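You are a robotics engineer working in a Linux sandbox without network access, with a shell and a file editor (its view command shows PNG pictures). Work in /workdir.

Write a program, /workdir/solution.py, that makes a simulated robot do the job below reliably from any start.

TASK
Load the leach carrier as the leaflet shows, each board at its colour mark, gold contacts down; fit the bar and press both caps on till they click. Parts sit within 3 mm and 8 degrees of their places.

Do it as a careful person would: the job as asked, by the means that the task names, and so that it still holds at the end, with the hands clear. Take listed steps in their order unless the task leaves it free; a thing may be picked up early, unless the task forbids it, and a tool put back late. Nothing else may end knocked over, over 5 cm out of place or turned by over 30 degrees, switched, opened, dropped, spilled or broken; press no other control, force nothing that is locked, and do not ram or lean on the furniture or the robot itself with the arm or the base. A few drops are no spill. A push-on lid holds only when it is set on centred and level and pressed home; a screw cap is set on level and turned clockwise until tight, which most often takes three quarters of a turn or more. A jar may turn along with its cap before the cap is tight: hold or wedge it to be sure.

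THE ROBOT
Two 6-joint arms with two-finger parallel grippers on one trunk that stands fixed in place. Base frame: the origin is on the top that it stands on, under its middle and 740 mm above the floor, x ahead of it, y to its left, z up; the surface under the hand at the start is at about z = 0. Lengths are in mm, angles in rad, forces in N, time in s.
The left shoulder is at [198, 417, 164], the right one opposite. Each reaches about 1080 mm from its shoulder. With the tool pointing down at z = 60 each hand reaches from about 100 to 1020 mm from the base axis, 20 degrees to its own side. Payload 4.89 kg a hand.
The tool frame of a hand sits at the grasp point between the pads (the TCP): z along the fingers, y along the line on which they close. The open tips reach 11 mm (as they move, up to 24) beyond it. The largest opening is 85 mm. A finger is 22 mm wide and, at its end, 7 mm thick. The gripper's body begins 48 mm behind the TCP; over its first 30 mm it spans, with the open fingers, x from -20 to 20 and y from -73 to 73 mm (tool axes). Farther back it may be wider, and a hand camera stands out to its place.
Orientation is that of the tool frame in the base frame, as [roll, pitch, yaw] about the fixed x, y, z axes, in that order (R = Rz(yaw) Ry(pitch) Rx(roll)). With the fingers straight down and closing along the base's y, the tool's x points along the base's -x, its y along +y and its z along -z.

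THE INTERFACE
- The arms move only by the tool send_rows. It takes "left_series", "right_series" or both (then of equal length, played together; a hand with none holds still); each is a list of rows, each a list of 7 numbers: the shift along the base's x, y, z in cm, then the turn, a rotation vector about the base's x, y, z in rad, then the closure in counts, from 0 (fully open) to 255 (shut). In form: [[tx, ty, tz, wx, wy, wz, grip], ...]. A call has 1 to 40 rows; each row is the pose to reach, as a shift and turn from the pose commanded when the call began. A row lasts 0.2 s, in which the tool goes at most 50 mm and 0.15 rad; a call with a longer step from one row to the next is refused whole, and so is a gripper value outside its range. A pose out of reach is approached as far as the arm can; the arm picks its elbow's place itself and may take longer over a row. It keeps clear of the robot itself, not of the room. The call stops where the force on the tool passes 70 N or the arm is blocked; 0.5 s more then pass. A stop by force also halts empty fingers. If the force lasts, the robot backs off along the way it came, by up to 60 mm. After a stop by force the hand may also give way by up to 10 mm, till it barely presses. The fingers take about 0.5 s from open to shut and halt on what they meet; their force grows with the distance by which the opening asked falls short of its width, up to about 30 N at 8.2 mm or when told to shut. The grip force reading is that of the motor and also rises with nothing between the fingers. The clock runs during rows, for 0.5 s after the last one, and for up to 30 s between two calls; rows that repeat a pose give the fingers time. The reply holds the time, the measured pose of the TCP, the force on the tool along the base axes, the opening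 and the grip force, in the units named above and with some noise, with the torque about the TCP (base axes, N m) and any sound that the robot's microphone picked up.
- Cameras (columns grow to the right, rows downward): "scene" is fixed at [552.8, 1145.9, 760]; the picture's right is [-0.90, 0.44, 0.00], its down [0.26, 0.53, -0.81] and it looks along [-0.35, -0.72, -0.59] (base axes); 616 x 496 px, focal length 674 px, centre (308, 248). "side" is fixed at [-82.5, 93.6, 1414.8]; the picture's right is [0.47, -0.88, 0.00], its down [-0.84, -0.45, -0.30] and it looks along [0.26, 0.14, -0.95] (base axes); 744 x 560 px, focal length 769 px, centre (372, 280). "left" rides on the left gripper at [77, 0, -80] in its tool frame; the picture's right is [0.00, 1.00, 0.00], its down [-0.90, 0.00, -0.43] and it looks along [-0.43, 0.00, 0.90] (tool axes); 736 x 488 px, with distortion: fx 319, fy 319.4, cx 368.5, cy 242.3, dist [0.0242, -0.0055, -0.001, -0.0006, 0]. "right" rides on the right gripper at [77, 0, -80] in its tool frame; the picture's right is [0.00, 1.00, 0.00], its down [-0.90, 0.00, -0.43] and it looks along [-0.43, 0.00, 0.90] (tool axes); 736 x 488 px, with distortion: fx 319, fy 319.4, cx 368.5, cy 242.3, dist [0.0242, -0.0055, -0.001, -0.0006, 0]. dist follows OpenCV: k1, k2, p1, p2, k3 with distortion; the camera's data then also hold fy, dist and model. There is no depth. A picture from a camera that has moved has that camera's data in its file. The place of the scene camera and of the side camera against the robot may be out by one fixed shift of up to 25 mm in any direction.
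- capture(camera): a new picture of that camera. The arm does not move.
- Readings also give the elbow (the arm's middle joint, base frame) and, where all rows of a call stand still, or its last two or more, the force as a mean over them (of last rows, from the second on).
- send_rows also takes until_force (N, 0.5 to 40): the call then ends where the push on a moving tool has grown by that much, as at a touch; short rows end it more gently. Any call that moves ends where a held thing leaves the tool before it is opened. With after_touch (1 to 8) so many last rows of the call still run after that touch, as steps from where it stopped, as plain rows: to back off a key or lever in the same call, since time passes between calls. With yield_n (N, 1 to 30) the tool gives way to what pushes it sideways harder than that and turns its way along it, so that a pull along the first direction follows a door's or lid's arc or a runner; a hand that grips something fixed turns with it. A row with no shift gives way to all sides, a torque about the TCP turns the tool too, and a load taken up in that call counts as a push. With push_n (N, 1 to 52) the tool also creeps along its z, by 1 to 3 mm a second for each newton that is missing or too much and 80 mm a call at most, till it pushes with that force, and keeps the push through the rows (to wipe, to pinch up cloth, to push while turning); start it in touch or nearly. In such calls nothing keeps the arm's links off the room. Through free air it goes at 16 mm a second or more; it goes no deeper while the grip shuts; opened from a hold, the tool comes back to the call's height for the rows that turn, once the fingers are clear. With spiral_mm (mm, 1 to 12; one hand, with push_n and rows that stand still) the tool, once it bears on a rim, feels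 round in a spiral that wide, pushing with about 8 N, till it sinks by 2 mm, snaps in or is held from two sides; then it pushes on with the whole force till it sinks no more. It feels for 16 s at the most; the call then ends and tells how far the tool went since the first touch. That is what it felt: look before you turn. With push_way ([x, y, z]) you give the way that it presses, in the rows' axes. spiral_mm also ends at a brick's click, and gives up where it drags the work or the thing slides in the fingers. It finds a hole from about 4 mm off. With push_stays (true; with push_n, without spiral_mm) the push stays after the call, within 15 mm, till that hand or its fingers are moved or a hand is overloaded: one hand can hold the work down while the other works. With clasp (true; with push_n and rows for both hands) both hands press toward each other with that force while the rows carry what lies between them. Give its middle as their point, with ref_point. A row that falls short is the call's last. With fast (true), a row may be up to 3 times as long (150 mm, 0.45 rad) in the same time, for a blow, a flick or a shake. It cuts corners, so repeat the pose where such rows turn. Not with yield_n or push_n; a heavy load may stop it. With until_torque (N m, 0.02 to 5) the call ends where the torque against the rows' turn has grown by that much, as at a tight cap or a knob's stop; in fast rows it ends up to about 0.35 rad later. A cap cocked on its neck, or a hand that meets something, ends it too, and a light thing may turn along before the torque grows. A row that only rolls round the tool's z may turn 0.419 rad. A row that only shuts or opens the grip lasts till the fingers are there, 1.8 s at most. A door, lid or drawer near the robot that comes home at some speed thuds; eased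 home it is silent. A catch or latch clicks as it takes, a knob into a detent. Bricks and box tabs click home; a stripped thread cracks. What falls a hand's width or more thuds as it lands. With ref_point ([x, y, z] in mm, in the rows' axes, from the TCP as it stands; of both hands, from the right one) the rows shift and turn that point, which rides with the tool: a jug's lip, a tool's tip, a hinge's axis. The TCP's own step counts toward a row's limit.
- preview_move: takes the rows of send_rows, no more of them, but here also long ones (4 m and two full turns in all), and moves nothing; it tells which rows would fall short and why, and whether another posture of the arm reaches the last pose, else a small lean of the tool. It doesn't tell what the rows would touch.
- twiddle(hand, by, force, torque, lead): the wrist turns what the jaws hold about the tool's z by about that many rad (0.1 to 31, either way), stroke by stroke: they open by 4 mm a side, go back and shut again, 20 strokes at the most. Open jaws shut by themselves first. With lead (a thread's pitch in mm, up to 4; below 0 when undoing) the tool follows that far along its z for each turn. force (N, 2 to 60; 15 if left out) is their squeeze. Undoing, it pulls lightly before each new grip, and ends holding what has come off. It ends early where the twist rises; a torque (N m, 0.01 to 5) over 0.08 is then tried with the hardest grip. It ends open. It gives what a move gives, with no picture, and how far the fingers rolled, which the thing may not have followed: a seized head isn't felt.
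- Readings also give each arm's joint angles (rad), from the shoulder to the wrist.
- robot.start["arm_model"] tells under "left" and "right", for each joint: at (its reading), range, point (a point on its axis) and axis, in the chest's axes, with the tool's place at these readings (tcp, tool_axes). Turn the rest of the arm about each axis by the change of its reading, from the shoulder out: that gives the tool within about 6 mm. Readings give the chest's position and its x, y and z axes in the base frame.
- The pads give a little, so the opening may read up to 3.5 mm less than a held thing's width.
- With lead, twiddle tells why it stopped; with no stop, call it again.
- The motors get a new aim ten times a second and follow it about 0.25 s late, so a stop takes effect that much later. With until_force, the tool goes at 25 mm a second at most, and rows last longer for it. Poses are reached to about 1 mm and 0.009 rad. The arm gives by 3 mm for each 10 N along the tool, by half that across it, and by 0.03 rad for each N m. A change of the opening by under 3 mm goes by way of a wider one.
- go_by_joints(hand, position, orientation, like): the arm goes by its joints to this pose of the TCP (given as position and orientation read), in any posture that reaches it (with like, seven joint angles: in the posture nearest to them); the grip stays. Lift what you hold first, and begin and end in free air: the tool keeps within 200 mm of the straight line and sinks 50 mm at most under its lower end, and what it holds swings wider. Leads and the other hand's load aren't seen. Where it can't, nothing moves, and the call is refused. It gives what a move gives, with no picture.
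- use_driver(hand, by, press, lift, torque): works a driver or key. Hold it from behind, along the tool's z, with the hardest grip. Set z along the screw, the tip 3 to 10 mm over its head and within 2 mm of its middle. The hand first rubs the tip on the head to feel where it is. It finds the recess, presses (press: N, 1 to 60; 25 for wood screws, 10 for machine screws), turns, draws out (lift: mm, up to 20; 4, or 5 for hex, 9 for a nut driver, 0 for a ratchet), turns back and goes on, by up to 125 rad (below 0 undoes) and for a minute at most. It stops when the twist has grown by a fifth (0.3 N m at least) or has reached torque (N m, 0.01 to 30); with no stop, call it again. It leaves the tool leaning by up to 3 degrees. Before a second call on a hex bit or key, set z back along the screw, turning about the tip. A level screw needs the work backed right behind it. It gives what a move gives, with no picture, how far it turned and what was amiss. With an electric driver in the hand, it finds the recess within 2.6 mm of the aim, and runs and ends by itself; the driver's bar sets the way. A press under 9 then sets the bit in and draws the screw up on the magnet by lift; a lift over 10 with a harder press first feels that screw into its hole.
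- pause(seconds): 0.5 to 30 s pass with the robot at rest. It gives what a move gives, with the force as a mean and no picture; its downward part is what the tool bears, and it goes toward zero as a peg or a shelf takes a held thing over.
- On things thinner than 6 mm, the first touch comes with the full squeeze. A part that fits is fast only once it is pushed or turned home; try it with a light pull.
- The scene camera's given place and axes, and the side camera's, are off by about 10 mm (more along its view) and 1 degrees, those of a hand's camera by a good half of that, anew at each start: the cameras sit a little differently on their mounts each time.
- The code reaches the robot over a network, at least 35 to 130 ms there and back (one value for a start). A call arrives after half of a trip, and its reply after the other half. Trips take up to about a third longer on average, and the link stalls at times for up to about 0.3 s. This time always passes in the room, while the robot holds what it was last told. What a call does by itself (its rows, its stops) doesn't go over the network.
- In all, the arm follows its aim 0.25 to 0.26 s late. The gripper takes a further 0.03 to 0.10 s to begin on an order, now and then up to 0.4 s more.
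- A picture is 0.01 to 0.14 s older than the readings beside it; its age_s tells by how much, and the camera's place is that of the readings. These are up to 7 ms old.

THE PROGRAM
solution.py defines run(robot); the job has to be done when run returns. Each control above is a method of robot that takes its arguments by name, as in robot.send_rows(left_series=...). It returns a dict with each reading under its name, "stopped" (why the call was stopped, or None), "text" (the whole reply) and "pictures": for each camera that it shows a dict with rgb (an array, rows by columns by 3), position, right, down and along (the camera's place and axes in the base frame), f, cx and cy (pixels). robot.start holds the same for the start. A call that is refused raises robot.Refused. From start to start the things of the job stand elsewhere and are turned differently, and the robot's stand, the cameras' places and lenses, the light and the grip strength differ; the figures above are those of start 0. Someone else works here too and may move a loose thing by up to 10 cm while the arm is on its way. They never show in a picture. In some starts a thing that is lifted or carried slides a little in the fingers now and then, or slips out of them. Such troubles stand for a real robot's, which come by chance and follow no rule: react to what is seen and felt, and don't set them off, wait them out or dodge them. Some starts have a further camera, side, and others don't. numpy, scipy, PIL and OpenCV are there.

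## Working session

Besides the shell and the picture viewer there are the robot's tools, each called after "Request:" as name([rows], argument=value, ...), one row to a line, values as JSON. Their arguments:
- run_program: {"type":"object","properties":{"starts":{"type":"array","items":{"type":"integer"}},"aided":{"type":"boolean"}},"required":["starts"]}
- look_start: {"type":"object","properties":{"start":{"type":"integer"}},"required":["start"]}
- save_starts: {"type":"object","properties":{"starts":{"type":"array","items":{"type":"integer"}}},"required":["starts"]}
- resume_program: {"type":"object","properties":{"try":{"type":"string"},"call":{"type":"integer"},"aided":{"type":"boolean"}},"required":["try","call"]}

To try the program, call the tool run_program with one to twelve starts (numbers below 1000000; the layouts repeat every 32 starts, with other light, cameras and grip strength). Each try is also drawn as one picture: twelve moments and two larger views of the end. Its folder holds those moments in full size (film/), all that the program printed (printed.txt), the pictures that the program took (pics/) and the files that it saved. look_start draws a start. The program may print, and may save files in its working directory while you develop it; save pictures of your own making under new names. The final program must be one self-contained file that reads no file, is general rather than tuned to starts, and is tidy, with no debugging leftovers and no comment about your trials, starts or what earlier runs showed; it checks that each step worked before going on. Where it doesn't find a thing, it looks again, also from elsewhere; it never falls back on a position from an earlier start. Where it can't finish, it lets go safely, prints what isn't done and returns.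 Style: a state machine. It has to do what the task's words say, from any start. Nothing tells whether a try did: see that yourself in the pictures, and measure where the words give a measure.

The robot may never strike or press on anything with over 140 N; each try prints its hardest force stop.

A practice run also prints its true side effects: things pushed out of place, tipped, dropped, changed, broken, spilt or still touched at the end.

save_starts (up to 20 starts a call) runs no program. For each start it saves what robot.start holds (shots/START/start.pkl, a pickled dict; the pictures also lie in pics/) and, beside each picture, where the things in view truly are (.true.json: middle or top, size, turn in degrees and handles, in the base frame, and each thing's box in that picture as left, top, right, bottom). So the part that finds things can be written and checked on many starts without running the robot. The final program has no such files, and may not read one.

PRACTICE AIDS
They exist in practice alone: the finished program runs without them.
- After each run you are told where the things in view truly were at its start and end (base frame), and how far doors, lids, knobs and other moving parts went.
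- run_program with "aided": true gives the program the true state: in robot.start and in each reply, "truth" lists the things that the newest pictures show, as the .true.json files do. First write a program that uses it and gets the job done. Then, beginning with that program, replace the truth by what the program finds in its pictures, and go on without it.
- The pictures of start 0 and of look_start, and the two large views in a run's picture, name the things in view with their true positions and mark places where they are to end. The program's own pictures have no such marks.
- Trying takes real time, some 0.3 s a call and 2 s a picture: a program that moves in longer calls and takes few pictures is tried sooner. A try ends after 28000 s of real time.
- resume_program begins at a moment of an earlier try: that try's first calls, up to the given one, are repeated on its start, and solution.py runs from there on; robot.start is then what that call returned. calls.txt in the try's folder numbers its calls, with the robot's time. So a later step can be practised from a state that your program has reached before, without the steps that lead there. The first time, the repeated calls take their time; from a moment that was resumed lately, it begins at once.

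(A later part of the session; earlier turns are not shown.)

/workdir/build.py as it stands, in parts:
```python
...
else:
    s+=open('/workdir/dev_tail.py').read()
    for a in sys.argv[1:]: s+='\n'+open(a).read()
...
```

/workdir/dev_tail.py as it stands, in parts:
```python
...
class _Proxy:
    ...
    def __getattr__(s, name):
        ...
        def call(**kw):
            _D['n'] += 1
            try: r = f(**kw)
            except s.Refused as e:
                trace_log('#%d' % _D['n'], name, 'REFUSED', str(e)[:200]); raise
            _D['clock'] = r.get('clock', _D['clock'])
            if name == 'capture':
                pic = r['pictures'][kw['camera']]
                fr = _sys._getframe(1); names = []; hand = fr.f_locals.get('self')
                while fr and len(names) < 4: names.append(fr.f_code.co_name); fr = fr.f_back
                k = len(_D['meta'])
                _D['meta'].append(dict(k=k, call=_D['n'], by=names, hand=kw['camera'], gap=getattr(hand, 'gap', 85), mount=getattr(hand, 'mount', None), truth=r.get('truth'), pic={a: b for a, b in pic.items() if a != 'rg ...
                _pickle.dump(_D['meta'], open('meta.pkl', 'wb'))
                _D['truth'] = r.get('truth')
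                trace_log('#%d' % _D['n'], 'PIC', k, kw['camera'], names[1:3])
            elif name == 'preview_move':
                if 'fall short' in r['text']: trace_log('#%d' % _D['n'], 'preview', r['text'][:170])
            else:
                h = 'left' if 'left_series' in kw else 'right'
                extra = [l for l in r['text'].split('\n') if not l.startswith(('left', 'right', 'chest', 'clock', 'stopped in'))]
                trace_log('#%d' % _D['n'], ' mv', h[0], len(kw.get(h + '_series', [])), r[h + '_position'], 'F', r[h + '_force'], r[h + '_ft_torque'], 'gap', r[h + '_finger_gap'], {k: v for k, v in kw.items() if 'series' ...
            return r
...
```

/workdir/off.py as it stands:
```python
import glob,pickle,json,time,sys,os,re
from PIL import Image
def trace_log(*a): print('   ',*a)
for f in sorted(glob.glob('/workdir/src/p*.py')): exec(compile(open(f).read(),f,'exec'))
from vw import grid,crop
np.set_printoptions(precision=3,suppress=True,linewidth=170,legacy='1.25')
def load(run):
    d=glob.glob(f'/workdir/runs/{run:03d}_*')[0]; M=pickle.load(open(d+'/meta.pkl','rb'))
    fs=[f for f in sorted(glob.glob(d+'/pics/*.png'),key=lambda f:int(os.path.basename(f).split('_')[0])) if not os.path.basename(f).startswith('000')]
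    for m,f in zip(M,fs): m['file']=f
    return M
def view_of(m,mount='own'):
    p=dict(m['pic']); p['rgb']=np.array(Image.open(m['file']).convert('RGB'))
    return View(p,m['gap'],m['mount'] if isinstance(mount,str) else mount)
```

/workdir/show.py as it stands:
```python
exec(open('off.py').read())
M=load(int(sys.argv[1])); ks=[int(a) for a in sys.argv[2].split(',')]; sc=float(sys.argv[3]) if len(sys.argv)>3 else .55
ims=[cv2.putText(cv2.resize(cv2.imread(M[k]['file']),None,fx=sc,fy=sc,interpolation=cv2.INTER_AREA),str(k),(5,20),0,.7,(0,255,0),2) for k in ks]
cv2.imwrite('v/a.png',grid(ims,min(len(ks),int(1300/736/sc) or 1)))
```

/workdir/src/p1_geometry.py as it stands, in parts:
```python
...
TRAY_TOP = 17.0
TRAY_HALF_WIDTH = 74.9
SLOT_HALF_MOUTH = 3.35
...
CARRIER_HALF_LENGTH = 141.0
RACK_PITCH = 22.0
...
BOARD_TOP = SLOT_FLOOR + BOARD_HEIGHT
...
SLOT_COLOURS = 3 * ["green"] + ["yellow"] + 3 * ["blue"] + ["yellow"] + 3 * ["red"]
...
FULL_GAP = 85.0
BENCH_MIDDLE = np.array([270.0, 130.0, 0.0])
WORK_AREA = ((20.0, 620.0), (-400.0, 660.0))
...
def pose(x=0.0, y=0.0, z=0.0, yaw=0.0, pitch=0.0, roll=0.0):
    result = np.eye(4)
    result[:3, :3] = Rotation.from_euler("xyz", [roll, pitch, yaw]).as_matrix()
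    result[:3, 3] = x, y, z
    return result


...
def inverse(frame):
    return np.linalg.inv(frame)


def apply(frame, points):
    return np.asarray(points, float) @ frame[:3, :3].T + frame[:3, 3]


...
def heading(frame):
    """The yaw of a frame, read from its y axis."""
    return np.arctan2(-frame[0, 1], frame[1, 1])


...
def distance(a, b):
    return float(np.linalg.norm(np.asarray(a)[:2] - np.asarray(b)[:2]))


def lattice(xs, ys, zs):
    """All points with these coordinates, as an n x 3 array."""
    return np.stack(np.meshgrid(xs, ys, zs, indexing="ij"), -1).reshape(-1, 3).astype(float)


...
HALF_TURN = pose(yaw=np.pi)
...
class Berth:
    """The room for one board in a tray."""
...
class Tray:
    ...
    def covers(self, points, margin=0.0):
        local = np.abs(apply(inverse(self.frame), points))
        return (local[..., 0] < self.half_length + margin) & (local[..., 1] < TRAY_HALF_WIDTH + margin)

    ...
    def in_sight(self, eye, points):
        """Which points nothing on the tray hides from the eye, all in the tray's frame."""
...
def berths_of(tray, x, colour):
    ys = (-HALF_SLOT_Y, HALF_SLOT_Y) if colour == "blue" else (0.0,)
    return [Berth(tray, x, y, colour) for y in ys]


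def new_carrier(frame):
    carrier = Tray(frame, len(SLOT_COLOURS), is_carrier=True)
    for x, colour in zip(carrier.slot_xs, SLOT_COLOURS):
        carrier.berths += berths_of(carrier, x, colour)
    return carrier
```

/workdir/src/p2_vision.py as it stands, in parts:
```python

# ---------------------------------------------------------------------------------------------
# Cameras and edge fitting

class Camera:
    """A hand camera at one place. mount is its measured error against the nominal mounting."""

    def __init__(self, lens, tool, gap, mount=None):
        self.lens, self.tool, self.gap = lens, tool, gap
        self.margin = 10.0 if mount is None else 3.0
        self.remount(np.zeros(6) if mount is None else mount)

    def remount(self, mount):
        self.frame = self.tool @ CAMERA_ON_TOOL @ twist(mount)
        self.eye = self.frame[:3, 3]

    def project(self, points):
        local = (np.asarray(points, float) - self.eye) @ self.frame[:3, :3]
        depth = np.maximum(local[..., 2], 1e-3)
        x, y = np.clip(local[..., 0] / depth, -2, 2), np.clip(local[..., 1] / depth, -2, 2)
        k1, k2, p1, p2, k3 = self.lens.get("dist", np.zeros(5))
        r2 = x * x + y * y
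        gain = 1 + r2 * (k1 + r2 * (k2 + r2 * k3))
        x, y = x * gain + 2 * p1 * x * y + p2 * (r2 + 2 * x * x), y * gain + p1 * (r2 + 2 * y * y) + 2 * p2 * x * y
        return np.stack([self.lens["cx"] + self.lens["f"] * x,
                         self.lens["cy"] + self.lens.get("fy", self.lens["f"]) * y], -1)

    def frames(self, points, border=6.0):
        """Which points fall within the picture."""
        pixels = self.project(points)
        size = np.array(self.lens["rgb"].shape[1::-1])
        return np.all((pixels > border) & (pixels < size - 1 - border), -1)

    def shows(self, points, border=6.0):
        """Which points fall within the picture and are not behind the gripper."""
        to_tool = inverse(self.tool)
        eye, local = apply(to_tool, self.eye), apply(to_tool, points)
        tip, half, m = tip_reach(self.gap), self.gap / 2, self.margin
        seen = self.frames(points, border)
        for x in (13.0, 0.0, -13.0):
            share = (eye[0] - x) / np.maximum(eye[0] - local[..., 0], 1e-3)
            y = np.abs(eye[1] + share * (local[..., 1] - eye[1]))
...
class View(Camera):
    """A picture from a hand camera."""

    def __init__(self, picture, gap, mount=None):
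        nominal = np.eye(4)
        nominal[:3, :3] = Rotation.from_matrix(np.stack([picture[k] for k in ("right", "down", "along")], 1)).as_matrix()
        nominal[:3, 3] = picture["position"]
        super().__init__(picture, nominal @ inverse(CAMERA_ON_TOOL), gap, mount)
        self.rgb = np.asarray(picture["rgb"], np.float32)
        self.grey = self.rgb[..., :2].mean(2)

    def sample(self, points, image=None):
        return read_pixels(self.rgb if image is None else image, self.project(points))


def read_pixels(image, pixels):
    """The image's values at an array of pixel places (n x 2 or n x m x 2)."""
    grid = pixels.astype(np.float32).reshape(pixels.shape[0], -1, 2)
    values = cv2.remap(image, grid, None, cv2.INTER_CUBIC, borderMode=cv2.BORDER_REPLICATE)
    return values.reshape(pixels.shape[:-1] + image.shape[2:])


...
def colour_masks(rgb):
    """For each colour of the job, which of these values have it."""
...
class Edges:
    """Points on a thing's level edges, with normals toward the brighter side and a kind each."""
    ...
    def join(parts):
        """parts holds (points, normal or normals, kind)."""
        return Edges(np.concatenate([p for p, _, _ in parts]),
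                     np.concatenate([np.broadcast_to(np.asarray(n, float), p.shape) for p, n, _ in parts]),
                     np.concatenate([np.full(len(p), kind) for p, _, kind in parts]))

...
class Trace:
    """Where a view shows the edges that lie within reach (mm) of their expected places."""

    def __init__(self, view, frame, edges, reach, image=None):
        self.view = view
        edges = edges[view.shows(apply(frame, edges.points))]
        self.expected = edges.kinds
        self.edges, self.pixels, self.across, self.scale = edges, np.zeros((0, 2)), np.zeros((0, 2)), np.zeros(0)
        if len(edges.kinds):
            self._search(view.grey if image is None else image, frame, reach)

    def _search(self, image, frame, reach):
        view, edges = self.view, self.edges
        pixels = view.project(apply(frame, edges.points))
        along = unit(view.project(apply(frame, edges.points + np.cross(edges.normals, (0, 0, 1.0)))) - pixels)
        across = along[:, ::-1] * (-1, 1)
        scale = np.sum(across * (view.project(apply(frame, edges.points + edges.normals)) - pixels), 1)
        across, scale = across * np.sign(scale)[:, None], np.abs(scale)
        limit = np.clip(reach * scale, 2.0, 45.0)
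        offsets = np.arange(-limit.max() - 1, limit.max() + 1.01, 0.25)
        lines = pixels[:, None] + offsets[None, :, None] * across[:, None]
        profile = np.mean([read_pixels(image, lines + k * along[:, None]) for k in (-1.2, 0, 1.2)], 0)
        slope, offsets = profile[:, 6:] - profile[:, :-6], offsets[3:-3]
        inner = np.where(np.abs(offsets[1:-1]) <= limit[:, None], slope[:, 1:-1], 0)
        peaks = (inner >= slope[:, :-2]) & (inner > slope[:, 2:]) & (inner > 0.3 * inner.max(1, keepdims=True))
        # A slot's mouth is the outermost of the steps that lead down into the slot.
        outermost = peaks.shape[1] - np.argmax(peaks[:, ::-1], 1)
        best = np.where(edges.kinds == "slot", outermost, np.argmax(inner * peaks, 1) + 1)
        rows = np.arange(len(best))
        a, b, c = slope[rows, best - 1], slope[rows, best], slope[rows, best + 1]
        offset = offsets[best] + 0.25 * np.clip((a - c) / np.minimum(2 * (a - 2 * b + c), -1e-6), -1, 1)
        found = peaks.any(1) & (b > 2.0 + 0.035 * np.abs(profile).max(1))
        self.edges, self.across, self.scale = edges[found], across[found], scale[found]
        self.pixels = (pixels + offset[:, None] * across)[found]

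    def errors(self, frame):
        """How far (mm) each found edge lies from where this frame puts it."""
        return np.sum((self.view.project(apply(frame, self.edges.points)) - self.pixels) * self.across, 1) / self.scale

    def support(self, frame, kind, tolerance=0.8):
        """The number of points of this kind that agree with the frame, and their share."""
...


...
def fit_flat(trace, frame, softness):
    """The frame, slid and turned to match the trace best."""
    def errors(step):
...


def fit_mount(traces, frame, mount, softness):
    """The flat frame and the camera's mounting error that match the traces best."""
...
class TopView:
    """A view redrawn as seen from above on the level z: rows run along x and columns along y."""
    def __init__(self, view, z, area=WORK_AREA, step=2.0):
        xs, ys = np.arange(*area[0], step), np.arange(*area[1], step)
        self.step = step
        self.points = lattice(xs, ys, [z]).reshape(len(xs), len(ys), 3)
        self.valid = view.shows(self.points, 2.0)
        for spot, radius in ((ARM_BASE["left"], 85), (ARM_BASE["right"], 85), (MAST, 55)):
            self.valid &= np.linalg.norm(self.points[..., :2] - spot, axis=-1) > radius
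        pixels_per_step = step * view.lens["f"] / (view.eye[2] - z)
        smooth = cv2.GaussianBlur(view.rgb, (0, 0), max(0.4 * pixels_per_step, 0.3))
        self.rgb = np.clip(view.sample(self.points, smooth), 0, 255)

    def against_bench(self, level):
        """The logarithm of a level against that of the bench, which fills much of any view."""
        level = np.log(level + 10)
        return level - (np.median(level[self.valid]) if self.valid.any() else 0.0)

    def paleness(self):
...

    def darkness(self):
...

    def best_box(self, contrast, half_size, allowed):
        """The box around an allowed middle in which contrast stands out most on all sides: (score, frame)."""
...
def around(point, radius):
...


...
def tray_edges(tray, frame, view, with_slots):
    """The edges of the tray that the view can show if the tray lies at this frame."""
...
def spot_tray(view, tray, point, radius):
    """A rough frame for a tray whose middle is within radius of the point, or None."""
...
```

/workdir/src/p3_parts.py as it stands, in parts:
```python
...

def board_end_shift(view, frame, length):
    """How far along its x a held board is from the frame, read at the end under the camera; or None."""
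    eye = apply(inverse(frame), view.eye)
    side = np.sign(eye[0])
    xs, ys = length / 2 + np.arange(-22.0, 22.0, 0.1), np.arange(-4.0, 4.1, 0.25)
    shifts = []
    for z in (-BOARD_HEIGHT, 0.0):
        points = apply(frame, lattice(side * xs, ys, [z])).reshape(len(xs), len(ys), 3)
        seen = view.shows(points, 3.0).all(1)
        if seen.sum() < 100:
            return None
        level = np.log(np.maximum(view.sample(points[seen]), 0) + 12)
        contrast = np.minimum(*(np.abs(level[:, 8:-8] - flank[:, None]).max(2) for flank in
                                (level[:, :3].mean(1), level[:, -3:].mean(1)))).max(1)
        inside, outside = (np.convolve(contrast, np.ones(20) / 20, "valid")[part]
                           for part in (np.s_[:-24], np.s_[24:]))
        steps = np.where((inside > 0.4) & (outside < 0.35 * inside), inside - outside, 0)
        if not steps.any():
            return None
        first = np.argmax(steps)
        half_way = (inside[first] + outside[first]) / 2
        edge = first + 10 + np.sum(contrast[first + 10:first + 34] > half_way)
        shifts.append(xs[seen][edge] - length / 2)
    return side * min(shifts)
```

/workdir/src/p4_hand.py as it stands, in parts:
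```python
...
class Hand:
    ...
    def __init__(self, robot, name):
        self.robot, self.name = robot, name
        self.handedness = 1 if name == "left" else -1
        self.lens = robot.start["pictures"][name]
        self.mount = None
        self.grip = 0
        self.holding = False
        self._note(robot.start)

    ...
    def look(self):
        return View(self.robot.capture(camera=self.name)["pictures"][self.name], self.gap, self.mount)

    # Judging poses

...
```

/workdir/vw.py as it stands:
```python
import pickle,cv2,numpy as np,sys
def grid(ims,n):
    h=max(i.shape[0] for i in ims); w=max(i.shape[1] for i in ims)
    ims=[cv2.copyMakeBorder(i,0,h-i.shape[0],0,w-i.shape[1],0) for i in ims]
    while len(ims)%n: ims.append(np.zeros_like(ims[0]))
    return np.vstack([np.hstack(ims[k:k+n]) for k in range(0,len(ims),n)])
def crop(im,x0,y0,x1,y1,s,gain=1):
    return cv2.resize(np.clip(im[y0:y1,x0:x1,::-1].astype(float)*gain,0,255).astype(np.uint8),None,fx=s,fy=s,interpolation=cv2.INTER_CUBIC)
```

Request:
run_program(starts=[1], aided=true)

```text
start 1: the program ran to its end; ended at 102 s after 62 calls; force stops 0; side effects: none; picture: runs/011_start1/film.png
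truly, at the start (base frame, mm): leach carrier middle [328.0, 133.0, 29.0], turned -89.0 degrees; green desktop board middle [331.0, 401.0, 23.0], turned 1.0 degrees; green desktop board middle [333.0, 313.0, 23.0], turned 1.0 degrees; green desktop board middle [283.0, -88.0, 23.0], turned -11.0 degrees; yellow divider middle [332.0, 335.0, 23.0], turned 1.0 degrees; blue laptop board middle [295.0, 378.0, 23.0], turned 1.0 degrees; blue laptop board middle [367.0, 380.0, 23.0], turned 1.0 degrees; blue laptop board middle [252.0, -60.0, 23.0], turned -11.0 degrees; blue laptop board middle [323.0, -73.0, 23.0], turned -11.0 degrees; blue laptop board middle [236.0, -147.0, 23.0], turned -11.0 degrees; blue laptop board middle [306.0, -160.0, 23.0], turned -11.0 degrees; yellow divider middle [279.0, -110.0, 23.0], turned -11.0 degrees; red desktop board middle [330.0, 423.0, 23.0], turned 1.0 degrees; red desktop board middle [332.0, 357.0, 23.0], turned 1.0 degrees; red desktop board middle [275.0, -132.0, 23.0], turned -11.0 degrees; grey clamp bar middle [460.0, 123.0, 24.0], turned -84.0 degrees
truly, at the end (base frame, mm): leach carrier middle [328.0, 133.0, 29.0], turned -89.0 degrees; green desktop board middle [331.0, 401.0, 23.0], turned 1.0 degrees; green desktop board middle [333.0, 313.0, 23.0], turned 1.0 degrees; green desktop board middle [283.0, -88.0, 23.0], turned -11.0 degrees; yellow divider middle [332.0, 335.0, 23.0], turned 1.0 degrees; blue laptop board middle [295.0, 378.0, 23.0], turned 1.0 degrees; blue laptop board middle [367.0, 380.0, 23.0], turned 1.0 degrees; blue laptop board middle [252.0, -60.0, 23.0], turned -11.0 degrees; blue laptop board middle [323.0, -73.0, 23.0], turned -11.0 degrees; blue laptop board middle [236.0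, -147.0, 23.0], turned -11.0 degrees; blue laptop board middle [306.0, -160.0, 23.0], turned -11.0 degrees; yellow divider middle [279.0, -110.0, 23.0], turned -11.0 degrees; red desktop board middle [330.0, 423.0, 23.0], turned 1.0 degrees; red desktop board middle [332.0, 357.0, 23.0], turned 1.0 degrees; red desktop board middle [275.0, -132.0, 23.0], turned -11.0 degrees; grey clamp bar middle [460.0, 123.0, 24.0], turned -84.0 degrees
Traceback (most recent call last):
  File "solution.py", line 1208, in run
    try: _run(_Proxy(robot))
         ~~~~^^^^^^^^^^^^^^^
  File "solution.py", line 1169, in run
    state = getattr(job, state.name.lower())()
  File "solution.py", line 1038, in read_racks
    raise Trouble("not all boards were found")
<run_path>.Trouble: not all boards were found

calls 62 pics 17 real 79
```

```bash
cd /workdir && grep -v " mv " runs/011_start1/log.txt | cut -c1-180 | sed -n 14,80p; python3 show.py 11 9,10,11,12,13,14
```

```text
   30.1 marks 3.1363636363636362
   40.0 #23 PIC 5 right ['views', 'calibrate']
   44.3 #26 PIC 6 right ['views', 'calibrate']
   48.6 #29 PIC 7 right ['views', 'calibrate']
   52.8 #32 PIC 8 right ['views', 'calibrate']
   52.8 spot 11 1.41 [329.4 138. ] -88.5
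   52.8 spot 11 1.32 [323.5 141. ] -90.0
   52.8 spot 11 1.39 [326.5 132. ] -90.0
   52.8 spot 11 1.2 [338.4 138.3] -88.5
   52.8 calibrated [-0.012  0.003 -0.001 -1.738  4.754 -7.934] [327.1  133.65] -89.07 [0.2  0.18 0.1 ]
   52.8 marks 3.1363636363636362
   52.8 == READ_RACKS
   62.5 #38 PIC 9 left ['views', 'overviews']
   62.5 rack? 1.27 [ 273. -100.]
   62.5 rack? 1.14 [327. 364.]
   62.5 rack? 0.49 [ 593. -396.]
   68.7 #41 PIC 10 left ['views', '<genexpr>']
   68.7 spot 5 0.99 [ 284.7 -110.7] -99.0
   68.7 fit 5 [ 282.82 -111.25] 79.55 [('rail', 20, 0.67), ('end', 59, 1.0), ('slot', 95, 1.0)]
   68.7 rack slots [-22.0, 0.0, 22.0, 44.0]
   68.7 fit 4 [ 284.85 -100.35] 79.46 [('rail', 15, 0.58), ('end', 34, 0.49), ('slot', 80, 1.0)]
   74.6 #45 PIC 11 left ['views', 'add_rack']
   74.6 slot -33.0 {'yellow': 0.01, 'green': 0.0, 'blue': 0.0, 'red': 0.87}
   74.6 slot -11.0 {'yellow': 1.0, 'green': 0.0, 'blue': 0.0, 'red': 0.0}
   74.6 slot 11.0 {'yellow': 0.0, 'green': 0.74, 'blue': 0.0, 'red': 0.0}
   74.6 slot 33.0 {'yellow': 0.0, 'green': 0.0, 'blue': 0.72, 'red': 0.0}
   74.6 RACK [ 284.8 -100.4    0. ] 79.5 [('r', -1, True), ('y', -1, True), ('g', 1, True), ('b', 1, True), ('b', 1, True)]
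   79.2 #48 PIC 12 left ['views', '<genexpr>']
   79.2 spot 5 0.82 [359.9 375. ] -10.5
   79.2 fit 5 [359.23 379.77] -2.31 [('rail', 8, 0.33), ('end', 3, 0.09), ('slot', 2, 0.03)]
   79.2 spot 5 0.82 [359.9 375. ] -10.5
   79.2 fit 5 [364.43 377.75] 84.11 [('rail', 4, 0.1), ('end', 7, 0.25), ('slot', 20, 0.22)]
   79.2 spot 6 1.26 [337.  370.9] -90.0
   79.2 fit 6 [334.85 371.74] -88.69 [('rail', 23, 0.62), ('end', 33, 1.0), ('slot', 30, 0.28)]
   79.2 rack slots [-55.0, -11.0, 11.0, 33.0, 55.0]
   79.2 fit 6 [334.84 371.74] -88.69 [('rail', 23, 0.62), ('end', 33, 1.0), ('slot', 30, 0.28)]
   85.1 #52 PIC 13 left ['views', 'add_rack']
   85.1 slot -55.0 {'yellow': 0.0, 'green': 0.0, 'blue': 0.0, 'red': 0.7}
   85.1 slot -33.0 {'yellow': 0.0, 'green': 0.58, 'blue': 0.0, 'red': 0.0}
   85.1 slot -11.0 {'yellow': 0.0, 'green': 0.0, 'blue': 0.11, 'red': 0.0}
   85.1 slot 11.0 {'yellow': 0.0, 'green': 0.0, 'blue': 0.0, 'red': 0.49}
   85.1 slot 33.0 {'yellow': 0.88, 'green': 0.0, 'blue': 0.0, 'red': 0.0}
   85.1 slot 55.0 {'yellow': 0.0, 'green': 0.11, 'blue': 0.0, 'red': 0.0}
   85.1 RACK [334.8 371.7   0. ] -88.7 [('r', 1, True), ('g', 1, True), ('b', 1, True), ('b', 1, True), ('r', 1, True), ('y', -1, True), ('g', 1, True)]
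   91.3 #56 PIC 14 left ['views', 'overviews']
   91.3 rack? 1.03 [334. 370.]
   91.3 rack? 0.08 [460. 485.]
   91.3 rack? -9.0 [-258. -511.]
   97.4 #59 PIC 15 left ['views', 'overviews']
   97.4 rack? 1.05 [ 276. -110.]
   97.4 rack? 0.53 [ 587. -397.]
   97.4 rack? 0.34 [587. 185.]
  102.0 #62 PIC 16 left ['views', 'overviews']
  102.0 rack? 1.39 [ 273. -100.]
  102.0 rack? 0.95 [324. 361.]
  102.0 rack? 0.37 [576. 175.]
  102.0 Traceback (most recent call last):
  File "solution.py", line 1208, in run
    try: _run(_Proxy(robot))
         ~~~~^^^^^^^^^^^^^^^
  File "solution.py", line 1169, in run
    state = getattr(job, state.name.lower())()
  File "solution.py", line 1038, in read_racks
    raise Trouble("not all boards were found")
<run_path>.Trouble: not all boards were found
```

View /workdir/v/a.png

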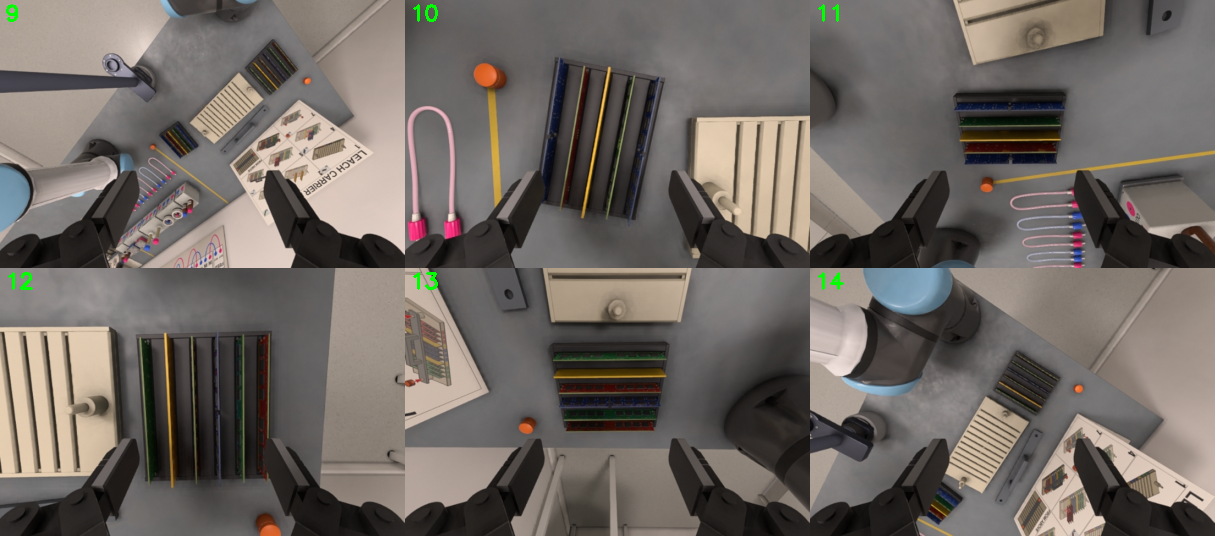

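```bash
cd /workdir && cat > /tmp/a.py <<'E'
exec(open('off.py').read())
M=load(11)
g=lambda k:np.array(Image.open(M[k]['file']).convert('RGB'))
cv2.imwrite('v/a.png',grid([crop(g(10),230,90,490,410,1.8,1.5),crop(g(13),250,125,490,305,2.2,1.8),crop(g(12),230,100,510,410,1.8,1.5)],3))
E
python3 /tmp/a.py
```

```text
(no output)
```

View /workdir/v/a.png

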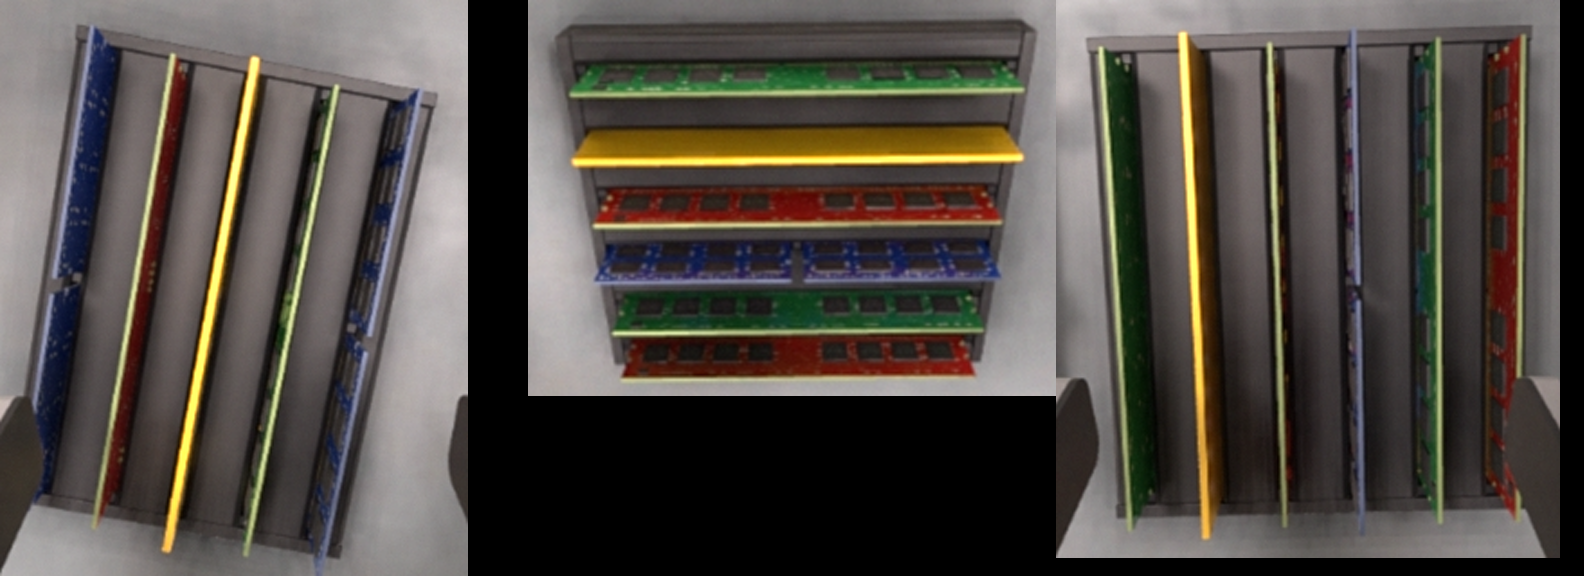

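```bash
cd /workdir && cat > /tmp/a.py <<'E'
exec(open('off.py').read())
M=load(11); c=new_carrier(pose(327.6,133.1,0,np.radians(-89.3)))
for k in range(5,9):
    view=view_of(M[k]); own,mount=spot_tray(view,c,c.centre,45),np.zeros(6)
    for span, with_slots, softness in ((14, False, 2.5), (6, False, 1.0), (2.5, True, 0.5), (1.5, True, 0.3)):
        trace = Trace(view, own, tray_edges(c, own, view, with_slots), span)
        own, mount = fit_mount([trace], own, mount, softness)
        print(k,span,own[:2,3],mount,[(n,round(s,2)) for kk in ('rail','end','slot') for n,s in [trace.support(own,kk)]])
T=json.load(open('truths.json'))
for k in range(0,32,2):
    b=pickle.load(open(f'shots/{k}/start.pkl','rb')); v=View(b['pictures']['right'],85); t=T[str(k)][0]
    f=pose(*t['centre'][:2],0,np.radians(t['yaw'])); P=apply(f,lattice(np.arange(-110,111,20),np.arange(-60,61,10),[17])); P=P[v.shows(P)]
    top=TopView(v,0,step=6.)
    print(k,len(P),np.median(v.sample(P),0) if len(P) else None,np.median(top.rgb[top.valid],0),np.median(v.rgb[440:480,20:120].reshape(-1,3),0))
E
python3 /tmp/a.py
```

```text
    spot 11 1.41 [329.3 138. ] -88.5
5 14 [329.96  137.058] [-0.012  0.007  0.001 -0.001  1.293 -8.685] [(124, 1.0), (36, 1.0), (0, 0.0)]
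5 6 [329.993 137.312] [-0.011  0.007  0.001 -0.015  1.275 -8.727] [(117, 1.0), (34, 1.0), (0, 0.0)]
5 2.5 [329.143 138.364] [-0.009  0.004  0.001 -0.001  1.165 -8.608] [(117, 1.0), (34, 1.0), (282, 0.82)]
5 1.5 [328.973 138.535] [-0.009  0.004  0.001 -0.012  0.986 -8.745] [(120, 1.0), (34, 1.0), (275, 0.8)]
    spot 11 1.32 [323.4 140.9] -90.0
6 14 [333.995 141.012] [-0.063  0.     0.     0.015 -1.631  2.386] [(101, 0.98), (18, 0.51), (0, 0.0)]
6 6 [334.147 141.887] [-0.063  0.003  0.002  0.008 -1.547  2.269] [(104, 0.98), (16, 0.5), (0, 0.0)]
6 2.5 [334.202 139.486] [-0.063 -0.001 -0.001 -0.002 -1.614  2.36 ] [(103, 0.98), (15, 0.47), (35, 0.11)]
6 1.5 [334.27 139.44] [-0.064 -0.001 -0.     0.004 -1.624  2.387] [(103, 0.98), (17, 0.55), (33, 0.1)]
    spot 11 1.4 [326.4 131.9] -90.0
7 14 [324.845 127.611] [-0.007  0.005  0.001 -0.018  1.233 -8.192] [(122, 1.0), (37, 1.0), (0, 0.0)]
7 6 [323.014 127.671] [-0.007  0.011  0.002 -0.016  1.224 -8.303] [(119, 1.0), (34, 1.0), (0, 0.0)]
7 2.5 [324.336 130.679] [-0.014  0.007  0.001 -0.032  1.049 -7.79 ] [(117, 1.0), (34, 1.0), (284, 0.83)]
7 1.5 [324.938 129.961] [-0.013  0.005  0.001 -0.026  0.953 -8.129] [(117, 1.0), (29, 0.85), (296, 0.86)]
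    spot 11 1.2 [338.3 138.2] -88.5
8 14 [326.373 131.44 ] [-0.013  0.003  0.002  0.052  5.176 -7.545] [(101, 0.96), (33, 0.85), (0, 0.0)]
8 6 [326.436 131.909] [-0.012  0.002  0.002  0.047  5.226 -7.683] [(105, 1.0), (31, 1.0), (0, 0.0)]
8 2.5 [326.609 132.176] [-0.013  0.002  0.001  0.046  5.006 -7.685] [(105, 1.0), (31, 1.0), (286, 0.93)]
8 1.5 [327.054 132.198] [-0.012  0.002  0.001  0.039  4.685 -7.968] [(104, 1.0), (31, 1.0), (290, 0.94)]
0 0 None [ 98.466  98.332 100.921] [28. 27. 28.]
2 60 [196.369 194.461 185.115] [ 96.703 102.54  109.698] [27.  27.5 30. ]
4 78 [182.156 175.846 158.517] [90.315 92.423 93.468] [33. 33. 34.]
6 156 [254.874 249.094 225.051] [139.412 141.228 141.37 ] [44. 43. 42.]
8 22 [249.427 243.43  224.649] [132.602 138.972 143.495] [45. 44. 45.]
10 20 [254.462 250.459 231.849] [130.138 129.902 135.491] [43. 41. 42.]
12 67 [219.959 200.107 171.456] [103.666  99.965  96.121] [31. 28. 26.]
14 0 None [123.081 128.817 138.996] [181.  121.5 138. ]
16 61 [210.423 208.73  199.852] [103.625 109.692 118.467] [29.  30.5 33. ]
18 0 None [94.854 96.921 97.232] [35. 35. 34.]
20 12 [130.265 130.326 122.522] [105.82  115.158 125.645] [31. 34. 36.]
22 42 [234.646 224.385 210.141] [120.78  121.255 126.039] [33. 32. 32.]
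24 103 [195.789 199.305 195.918] [112.721 123.766 138.858] [35. 37. 42.]
26 5 [201.802 195.615 182.462] [102.685 105.266 111.059] [27. 27. 28.]
28 14 [115.354 108.889  97.795] [101.373 102.329 102.461] [40. 39. 38.]
30 3 [254.85  250.762 232.831] [136.148 138.388 141.064] [38. 38. 38.]
```

```bash
cd /workdir && python3 - <<'E'
p='/workdir/src/p2_vision.py'; s=open(p).read()
a=s.index("# ---------------------------------------------------------------------------------------------\n# The carrier and the racks")
s=s[:a]+'''# ---------------------------------------------------------------------------------------------
# The carrier

def carrier_edges(carrier, frame, view, with_slots):
    """The edges of the carrier that the view can show if the carrier lies at this frame."""
    xs, ys = np.arange(-136.0, 137.0, 4.0), np.arange(-68.0, 69.0, 4.0)
    parts = []
    for s in (-1, 1):
        parts.append((lattice(xs, [s * TRAY_HALF_WIDTH], [TRAY_TOP]), (0, -s, 0), "rail"))
        parts.append((lattice([s * CARRIER_HALF_LENGTH], ys, [TRAY_TOP]), (-s, 0, 0), "end"))
        if with_slots:
            mouths = lattice(carrier.slot_xs + s * SLOT_HALF_MOUTH, np.linspace(-62, 62, 16), [TRAY_TOP])
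            parts.append((mouths, (s, 0, 0), "slot"))
    edges = Edges.join(parts)
    return edges[carrier.in_sight(apply(inverse(frame), view.eye), edges.points)]


def carrier_is_confirmed(trace, frame):
    """Whether the edges agree with the frame, also at an end, which a shift by one slot would not."""
    rails, ends, slots = (trace.support(frame, kind) for kind in ("rail", "end", "slot"))
    across = (slots[0] >= 30 and slots[1] > 0.5) or (ends[0] >= 12 and ends[1] > 0.6)
    return rails[0] >= 8 and rails[1] > 0.5 and across and (ends[1] > 0.4 or np.sum(trace.expected == "end") < 10)


def fit_carrier(view, carrier, guess, reach=6.0):
    """The carrier's exact frame near the guess, or None if the view doesn't show it there."""
    frame = guess
    for span, with_slots, softness in ((reach, False, 1.5), (reach / 2, False, 0.7), (2.5, True, 0.5), (1.5, True, 0.25)):
        trace = Trace(view, frame, carrier_edges(carrier, frame, view, with_slots), span)
        frame = fit_flat(trace, frame, softness)
    trace_log("fit", np.round(frame[:2, 3], 2), round(np.degrees(heading(frame)), 2), [(k, n, round(s, 2)) for k in ("rail", "end", "slot") for n, s in [trace.support(frame, k)]])  #DBG
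    near = distance(frame[:3, 3], guess[:3, 3]) < reach + 4
    return frame if near and carrier_is_confirmed(trace, frame) else None


def turned_like(frame, other):
    """The frame, turned by half a turn if that brings it nearer to the other."""
    return frame if frame[:3, 0] @ other[:3, 0] >= 0 else frame @ HALF_TURN


def spot_carrier(view, carrier, point, radius):
    """A rough frame for the carrier, its middle within radius of the point; or None."""
    top = TopView(view, TRAY_TOP, around(point, radius + 180), 3.0)
    score, frame = top.best_box(top.paleness(), (CARRIER_HALF_LENGTH, TRAY_HALF_WIDTH), top.near(point, radius))
    trace_log("spot", round(score, 2), np.round(frame[:2, 3], 1), round(np.degrees(heading(frame)), 1))  #DBG
    return turned_like(frame, carrier.frame) if score > 0.4 else None


def mark_evidence(view, carrier):
    """Above zero if the marks on a side face show red toward the carrier's x, below zero if green."""
    eye = apply(inverse(carrier.frame), view.eye)
    if abs(eye[1]) < TRAY_HALF_WIDTH + 0.1 * eye[2]:
        return 0.0
    evidence = 0.0
    for x, colour in zip(carrier.slot_xs, SLOT_COLOURS):
        points = apply(carrier.frame, lattice(x + np.arange(-5.0, 6.0), [np.sign(eye[1]) * TRAY_HALF_WIDTH],
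                                              np.arange(4.0, 14.0)))
        if colour in ("red", "green") and view.shows(points).all():
            masks = colour_masks(view.sample(points))
            evidence += np.sign(x) * (masks["red"].mean() - masks["green"].mean())
    return evidence


def calibrate(views, carrier):
    """The camera's mounting error and the carrier's frame from several views of it, or None."""
    def refine(group, frame, mount, stages):
        for span, with_slots, softness in stages:
            traces = [Trace(view, frame, carrier_edges(carrier, frame, view, with_slots), span) for view in group]
            frame, mount = fit_mount(traces, frame, mount, softness)
        return [trace for trace in traces if carrier_is_confirmed(trace, frame)], frame, mount

    close = [(5, False, 1.0), (2.5, True, 0.5), (1.5, True, 0.3)]
    found = []
    for view in views:
        rough = spot_carrier(view, carrier, carrier.centre, 45)
        if rough is not None:
            found += refine([view], rough, np.zeros(6), [(12, False, 2.5)] + close)[0]
    if len(found) < 2:
        return None
    frame, mount = carrier.frame, np.zeros(6)
    for softness in (20.0, 3.0, 0.5):
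        frame, mount = fit_mount(found, frame, mount, softness)
    for view in views:
        view.remount(mount)
    confirmed, frame, mount = refine(views, frame, mount, close)
    trace_log("calibrated", len(found), len(confirmed), np.round(mount, 4).tolist(), np.round(frame[:2, 3], 2), round(np.degrees(heading(frame)), 2), [round(np.median(np.abs(t.errors(frame))), 2) for t in confirmed])  #DBG
    return (mount, frame) if len(confirmed) >= 3 else None


def white_balance(views, carrier):
    """Gains for the three channels that give the bench round the carrier its usual grey."""
    ring = apply(carrier.frame, lattice(np.arange(-200.0, 201, 8), np.arange(-140.0, 141, 8), [0.0]))
    ring = ring[~carrier.covers(ring, 15.0)]
    values = np.concatenate([view.sample(ring[view.shows(ring)]) for view in views])
    return (BENCH_GREY / np.median(values, 0)).astype(np.float32)
'''
s=s.replace('''    def __init__(self, picture, gap, mount=None):''','''    def __init__(self, picture, gap, mount=None, gains=1.0):''')
s=s.replace('''np.asarray(picture["rgb"], np.float32)''','''np.asarray(picture["rgb"], np.float32) * gains''')
s=s.replace('''    def against_bench(self''','''    def near(self, point, radius):
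        return np.linalg.norm(self.points[..., :2] - point[:2], axis=-1) < radius

    def against_bench(self''')
s=s.replace("self.valid &= np.linalg.norm(self.points[..., :2] - spot, axis=-1) > radius","self.valid &= ~self.near(spot, radius)")
s=s.replace("def __init__(self, view, frame, edges, reach, image=None):","def __init__(self, view, frame, edges, reach):")
s=s.replace("self._search(view.grey if image is None else image, frame, reach)","self._search(frame, reach)")
s=s.replace("def _search(self, image, frame, reach):","def _search(self, frame, reach):")
s=s.replace("read_pixels(image, lines + k","read_pixels(view.grey, lines + k")
open(p,'w').write(s)

p='/workdir/src/p3_parts.py'; s=open(p).read()
keep=s[s.index("def board_end_shift"):]
s='''

# ---------------------------------------------------------------------------------------------
# Boards and racks

def chroma(rgb):
    return np.ptp(rgb, axis=-1)


def tints(rgb):
    """How strongly each value has each board colour; zero on the carrier, the racks and the bench."""
    red, green, blue = np.moveaxis(rgb, -1, 0)
    excess = {"yellow": np.minimum(red, 1.6 * green - 0.3 * red) - 2 * blue, "green": green - 1.2 * np.maximum(red, blue),
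              "blue": blue - 1.25 * np.maximum(red, green), "red": red - 1.9 * np.maximum(green, blue)}
    return {colour: np.maximum(value, 0.0) for colour, value in excess.items()}


def trace_top_edge(view, frame, length, reach):
    """Finds a board's top edge near the frame: a thin coloured line, lighter than the face below it.

    Gives the share of the line that is plain to see (None if it is hidden) and the y at which it seems
    to pass either end.
    """
    places, ys = np.linspace(-0.9, 0.9, 24), np.arange(-reach - 5, reach + 5, 0.2)
    points = apply(frame, lattice(places * length / 2, ys, [0.0])).reshape(len(places), len(ys), 3)
    rgb, seen = view.sample(points), view.shows(points)
    level = np.where(seen, rgb.max(2), np.nan)
    side = 1 if apply(inverse(frame), view.eye)[1] < 0 else -1
    rise, fall = (np.nan_to_num(level - np.roll(level, s * 7, 1)) for s in (side, -side))
    plain = (rise > 6 + 0.12 * level) & (chroma(rgb) > 4 + 0.14 * level)
    merit = np.where(plain, np.sqrt(np.maximum(rise + 0.5 * np.maximum(fall, 0), 0)), 0)
    middles, slopes = np.meshgrid(np.arange(-reach, reach + 0.1, 0.2), np.arange(-0.6 * reach, 0.6 * reach + 0.1, 0.2))
    lines = middles.reshape(-1, 1) + slopes.reshape(-1, 1) * places
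    rows, columns = np.arange(len(places)), np.clip(np.round((lines - ys[0]) / 0.2).astype(int), 0, len(ys) - 1)
    best = np.argmax(merit[rows, columns].sum(1) - 0.5 * np.abs(slopes.ravel()))
    visible = seen[rows, columns[best]]
    share = plain[rows, columns[best]][visible].mean() if visible.sum() >= 6 else None
    return share, middles.flat[best] + slopes.flat[best] * np.array([-1.0, 1.0])


def shows_board(view, berth, reach=3.0):
    """Whether a board's top edge runs along the berth; None if the view can't tell."""
    share, _ = trace_top_edge(view, berth.frame, berth.length, reach)
    return None if share is None else share > 0.6


def standing_board(view, berth):
    """The frame of the board in a rack's berth, from its top edge and the end under the camera; or None."""
    share, ends = trace_top_edge(view, berth.frame, berth.length, 5.0)
    trace_log("top edge", share, np.round(ends, 1))  #DBG
    if share is None or share < 0.6:
        return None
    frame = berth.frame @ pose(y=ends.mean(), yaw=(ends[1] - ends[0]) / berth.length)
    side = np.sign(apply(inverse(frame), view.eye)[0])
    xs = np.arange(-16.0, 12.0, 0.25)
    points = apply(frame, lattice(side * (berth.length / 2 + xs), [-0.4, 0.0, 0.4], [0.0])).reshape(len(xs), 3, 3)
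    if not view.shows(points, 2.0).all():
        return frame
    rgb = view.sample(points)
    level = np.convolve((chroma(rgb) * rgb.max(2)).max(1), np.ones(5) / 5, "same")
    gone = (level < 0.4 * np.median(level[:20])) & (np.arange(len(xs)) > 20)
    trace_log("top end", xs[np.argmax(gone)], gone.any())  #DBG
    return frame @ pose(x=side * xs[np.argmax(gone)]) if gone.any() and abs(xs[np.argmax(gone)]) < 8 else None


def rack_matches(view, rack):
    """Whether boards stand in the slots where they should, and in none beside them."""
    wrong = 0
    for x in Tray(rack.frame, rack.slots + 2).slot_xs:
        expected = [berth for berth in rack.berths if berth.filled and berth.x == x]
        if expected:
            wrong += all(shows_board(view, berth) is False for berth in expected)
        else:
            wrong += bool(shows_board(view, Berth(rack, x, 0.0, "green"))) and abs(x) < rack.half_length
    return wrong


def spot_racks(view, carrier):
    """Rough middles of the dark, colourful boxes on the bench."""
    top = TopView(view, TRAY_TOP + 8, step=3.0)
    top.valid &= ~carrier.covers(top.points, 5.0)
    colourful = (sum(tints(top.rgb).values()) > 4) & top.valid
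    allowed = cv2.blur(colourful.astype(np.float32), (30, 30)) > 0.03
    middles = []
    for _ in range(3):
        score, frame = top.best_box(top.darkness(), (2.7 * RACK_PITCH, TRAY_HALF_WIDTH), allowed)
        trace_log("rack?", round(score, 2), np.round(frame[:2, 3]))  #DBG
        if score > 0.6:
            middles.append(frame[:3, 3])
        allowed &= ~Tray(frame, 6).covers(top.points, 45.0)
    return middles


def spot_boards(view, rack, point, radius):
    """The frame within radius of the point at which the rack's boards match the light lines best."""
    half = 105
    top = TopView(view, BOARD_TOP, around(point, radius + half), 1.0)
    level = top.rgb.max(2)
    thin = cv2.morphologyEx(level, cv2.MORPH_TOPHAT, np.ones((4, 4), np.uint8))
    lines = (np.clip((thin - 6) / 25, 0, 1) * (chroma(top.rgb) > 4 + 0.14 * level) * top.valid).astype(np.float32)

    def attempt(yaw):
        pattern = np.zeros((2 * half, 2 * half), np.uint8)
        for berth in (b for b in rack.berths if b.filled):
            ends = apply(pose(half, half, 0, yaw), [(berth.x, berth.y + s * berth.length / 2, 0) for s in (-1, 1)])
            cv2.line(pattern, *(tuple(int(round(16 * v)) for v in end[1::-1]) for end in ends), 255, 1, cv2.LINE_AA, 4)
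        pattern = pattern.astype(np.float32) / max(pattern.sum(), 1)
        pattern = 4 * cv2.GaussianBlur(pattern, (0, 0), 1.0) - 4 * cv2.GaussianBlur(pattern, (0, 0), 6.0)
        _, score, _, (column, row) = cv2.minMaxLoc(cv2.matchTemplate(lines, pattern, cv2.TM_CCORR))
        return score, yaw, pose(*top.points[row + half, column + half, :2], 0.0, yaw)

    rough = max((attempt(heading(rack.frame) + turn) for turn in np.radians(np.arange(-90, 90, 2.0))), key=lambda r: r[0])
    score, _, frame = max((attempt(rough[1] + turn) for turn in np.radians([-1, -0.5, 0, 0.5, 1])), key=lambda r: r[0])
    trace_log("lines", round(score, 2), np.round(frame[:2, 3], 1), round(np.degrees(heading(frame)), 1))  #DBG
    return frame if score > 0.25 else None


def full_rack(frame, slots):
    rack = Tray(frame, slots)
    rack.berths = [Berth(rack, x, 0.0, "green", filled=True) for x in rack.slot_xs]
    return rack


def identify_rack(view, middle):
    """The rack near this point, seen from above, with as many slots as it shows boards; or None."""
    frame = spot_boards(view, full_rack(np.eye(4), 5), middle, 40)
    if frame is None:
        return None
    longer = full_rack(frame, 9)
    xs = [berth.x for berth in longer.berths if shows_board(view, berth)]
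    trace_log("rack slots", xs, [round(trace_top_edge(view, b.frame, 133, 3)[0] or -1, 2) for b in longer.berths])  #DBG
    if len(xs) < 3:
        return None
    return full_rack(frame @ pose(x=(xs[0] + xs[-1]) / 2), round((xs[-1] - xs[0]) / RACK_PITCH) + 1)


def read_face(view, frame, length):
    """A standing board's colour and whether black chips break it up on the side in view; or None."""
    xs, zs = np.arange(-length / 2 + 3, length / 2 - 3), np.arange(-16.0, -4.0)
    points = apply(frame, lattice(xs, [0.0], zs)).reshape(len(xs), len(zs), 3)
    points = points[view.shows(points).all(1)]
    if len(points) < 0.4 * len(xs):
        return None
    values = tints(view.sample(points))
    colour = max(values, key=lambda c: values[c].mean())
    along = values[colour][:, 2:9].mean(1)
    evenness = np.percentile(along, 25) / max(np.percentile(along, 90), 1e-3)
    trace_log("face", {c[0]: round(float(v.mean()), 1) for c, v in values.items()}, round(evenness, 2))  #DBG
    if values[colour].mean() < 0.6 * sum(v.mean() for v in values.values()) + 0.3:
        return None
    return colour, evenness < 0.45


def read_rack(view, rack):
    """The berths of a full rack that is seen from one end, or None if some board is not plain to see."""
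    eye = apply(inverse(rack.frame), view.eye)
    berths = []
    for slot in rack.berths:
        face = read_face(view, slot.frame, slot.length)
        if face is None:
            return None
        colour, chips_in_view = face
        for berth in berths_of(rack, slot.x, colour):
            berth.chips, berth.filled = (1 if (eye[0] > slot.x) == chips_in_view else -1), True
            berths.append(berth)
    return berths


def locate_top_edge(views, frame, length):
    """The y and z of a board's top edge at both ends, in the frame, from views on either side; or None."""
    equations, ends = [], []
    for view in views:
        share, seen = trace_top_edge(view, frame, length, 6.0)
        eye = apply(inverse(frame), view.eye)
        trace_log("edge", share, np.round(seen, 1), np.round(eye))  #DBG
        if share is not None and share > 0.6:
            equations.append((1.0, (seen.mean() - eye[1]) / eye[2]))
            ends.append(seen)
    if len(ends) < 2 or np.ptp(np.array(equations)[:, 1]) < 0.3:
        return None
    return np.linalg.lstsq(np.array(equations), np.array(ends), rcond=None)[0]


'''+keep
open(p,'w').write(s)

p='/workdir/src/p1_geometry.py'; s=open(p).read()
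s=s.replace("BENCH_MIDDLE =","BENCH_GREY = np.array([108.0, 111.0, 115.0])\nBENCH_MIDDLE =")
open(p,'w').write(s)
p='/workdir/src/p4_hand.py'; s=open(p).read()
s=s.replace("self.mount = None\n","self.mount, self.gains = None, 1.0\n").replace('self.gap, self.mount)\n\n    # Judging','self.gap, self.mount, self.gains)\n\n    # Judging')
open(p,'w').write(s)
p='/workdir/dev_tail.py'; s=open(p).read()
s=s.replace("truth=r.get('truth'), pic","gains=getattr(hand, 'gains', 1.0), truth=r.get('truth'), pic")
open(p,'w').write(s)
p='/workdir/off.py'; s=open(p).read()
s=s.replace("isinstance(mount,str) else mount)","isinstance(mount,str) else mount,m.get('gains',1.0))")
open(p,'w').write(s)
E
cat > t1.py <<'E'
exec(open('off.py').read())
M=load(11); c=new_carrier(pose(327.6,133.1,0,np.radians(-89.3))); t=time.time()
vs=[view_of(m) for m in M[5:9]]
m,c.frame=calibrate(vs,c); print(time.time()-t,[mark_evidence(v,c) for v in vs],white_balance(vs,c))
for k,mid in ((10,(273,-100)),(12,(327,364))):
    r=identify_rack(view_of(M[k]),np.array(mid)); print(r.slots,r.centre,time.time()-t, rack_matches(view_of(M[k]),r))
    print([(b.colour,b.chips) for b in read_rack(view_of(M[k+1]),r) or []])
    if k==10: R=r; R.berths=read_rack(view_of(M[k+1]),r)
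S9=pickle.load(open('runs/009_start1/shots.pkl','rb'))
V=lambda s:View(s['pic'],s['st'][s['hand']+'_finger_gap'],m)
for k,src in enumerate([(279,-110),(283.2,-88.3),(252,-60),(323,-73.3),(275,-131.7)]):
    b=min(R.berths,key=lambda b:distance(b.frame[:3,3],src)); f=standing_board(V(S9[7*k]),b); print(src,f is not None and f[:2,3],rack_matches(V(S9[7*k]),R)); b.filled=False
E
python3 t1.py
```

```text
    spot 1.41 [329.  137.6] -88.5
    spot 1.31 [323.1 140.6] -90.0
    spot 1.4 [326.1 131.6] -90.0
    spot 1.2 [337.9 140.9] -88.5
    calibrated 2 4 [-0.012, 0.0023, 0.0003, -1.4381, 4.7535, -8.0824] [327.1  133.59] -89.18 [0.2, 0.11, 0.19, 0.1]
1.7964088916778564 [0.0, 3.2454545454545456, 0.0, 0.0] [1.255 1.312 1.352]Traceback (most recent call last):
  File "/workdir/t1.py", line 6, in <module>
    r=identify_rack(view_of(M[k]),np.array(mid)); print(r.slots,r.centre,time.time()-t, rack_matches(view_of(M[k]),r))
  File "/workdir/src/p3_parts.py", line 126, in identify_rack
    frame = spot_boards(view, full_rack(np.eye(4), 5), middle, 40)
  File "/workdir/src/p3_parts.py", line 112, in spot_boards
    rough = max((attempt(heading(rack.frame) + turn) for turn in np.radians(np.arange(-90, 90, 2.0))), key=lambda r: r[0])
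  File "/workdir/src/p3_parts.py", line 112, in <genexpr>
    rough = max((attempt(heading(rack.frame) + turn) for turn in np.radians(np.arange(-90, 90, 2.0))), key=lambda r: r[0])
                 ~~~~~~~^^^^^^^^^^^^^^^^^^^^^^^^^^^^
  File "/workdir/src/p3_parts.py", line 109, in attempt
    _, score, _, (column, row) = cv2.minMaxLoc(cv2.matchTemplate(lines, pattern, cv2.TM_CCORR))
                                               ~~~~~~~~~~~~~~~~~^^^^^^^^^^^^^^^^^^^^^^^^^^^^^^
cv2.error: OpenCV(4.12.0) /io/opencv/modules/imgproc/src/templmatch.cpp:1168: error: (-215:Assertion failed) (depth == CV_8U || depth == CV_32F) && type == _templ.type() && _img.dims() <= 2 in function 'matchTemplate'
```

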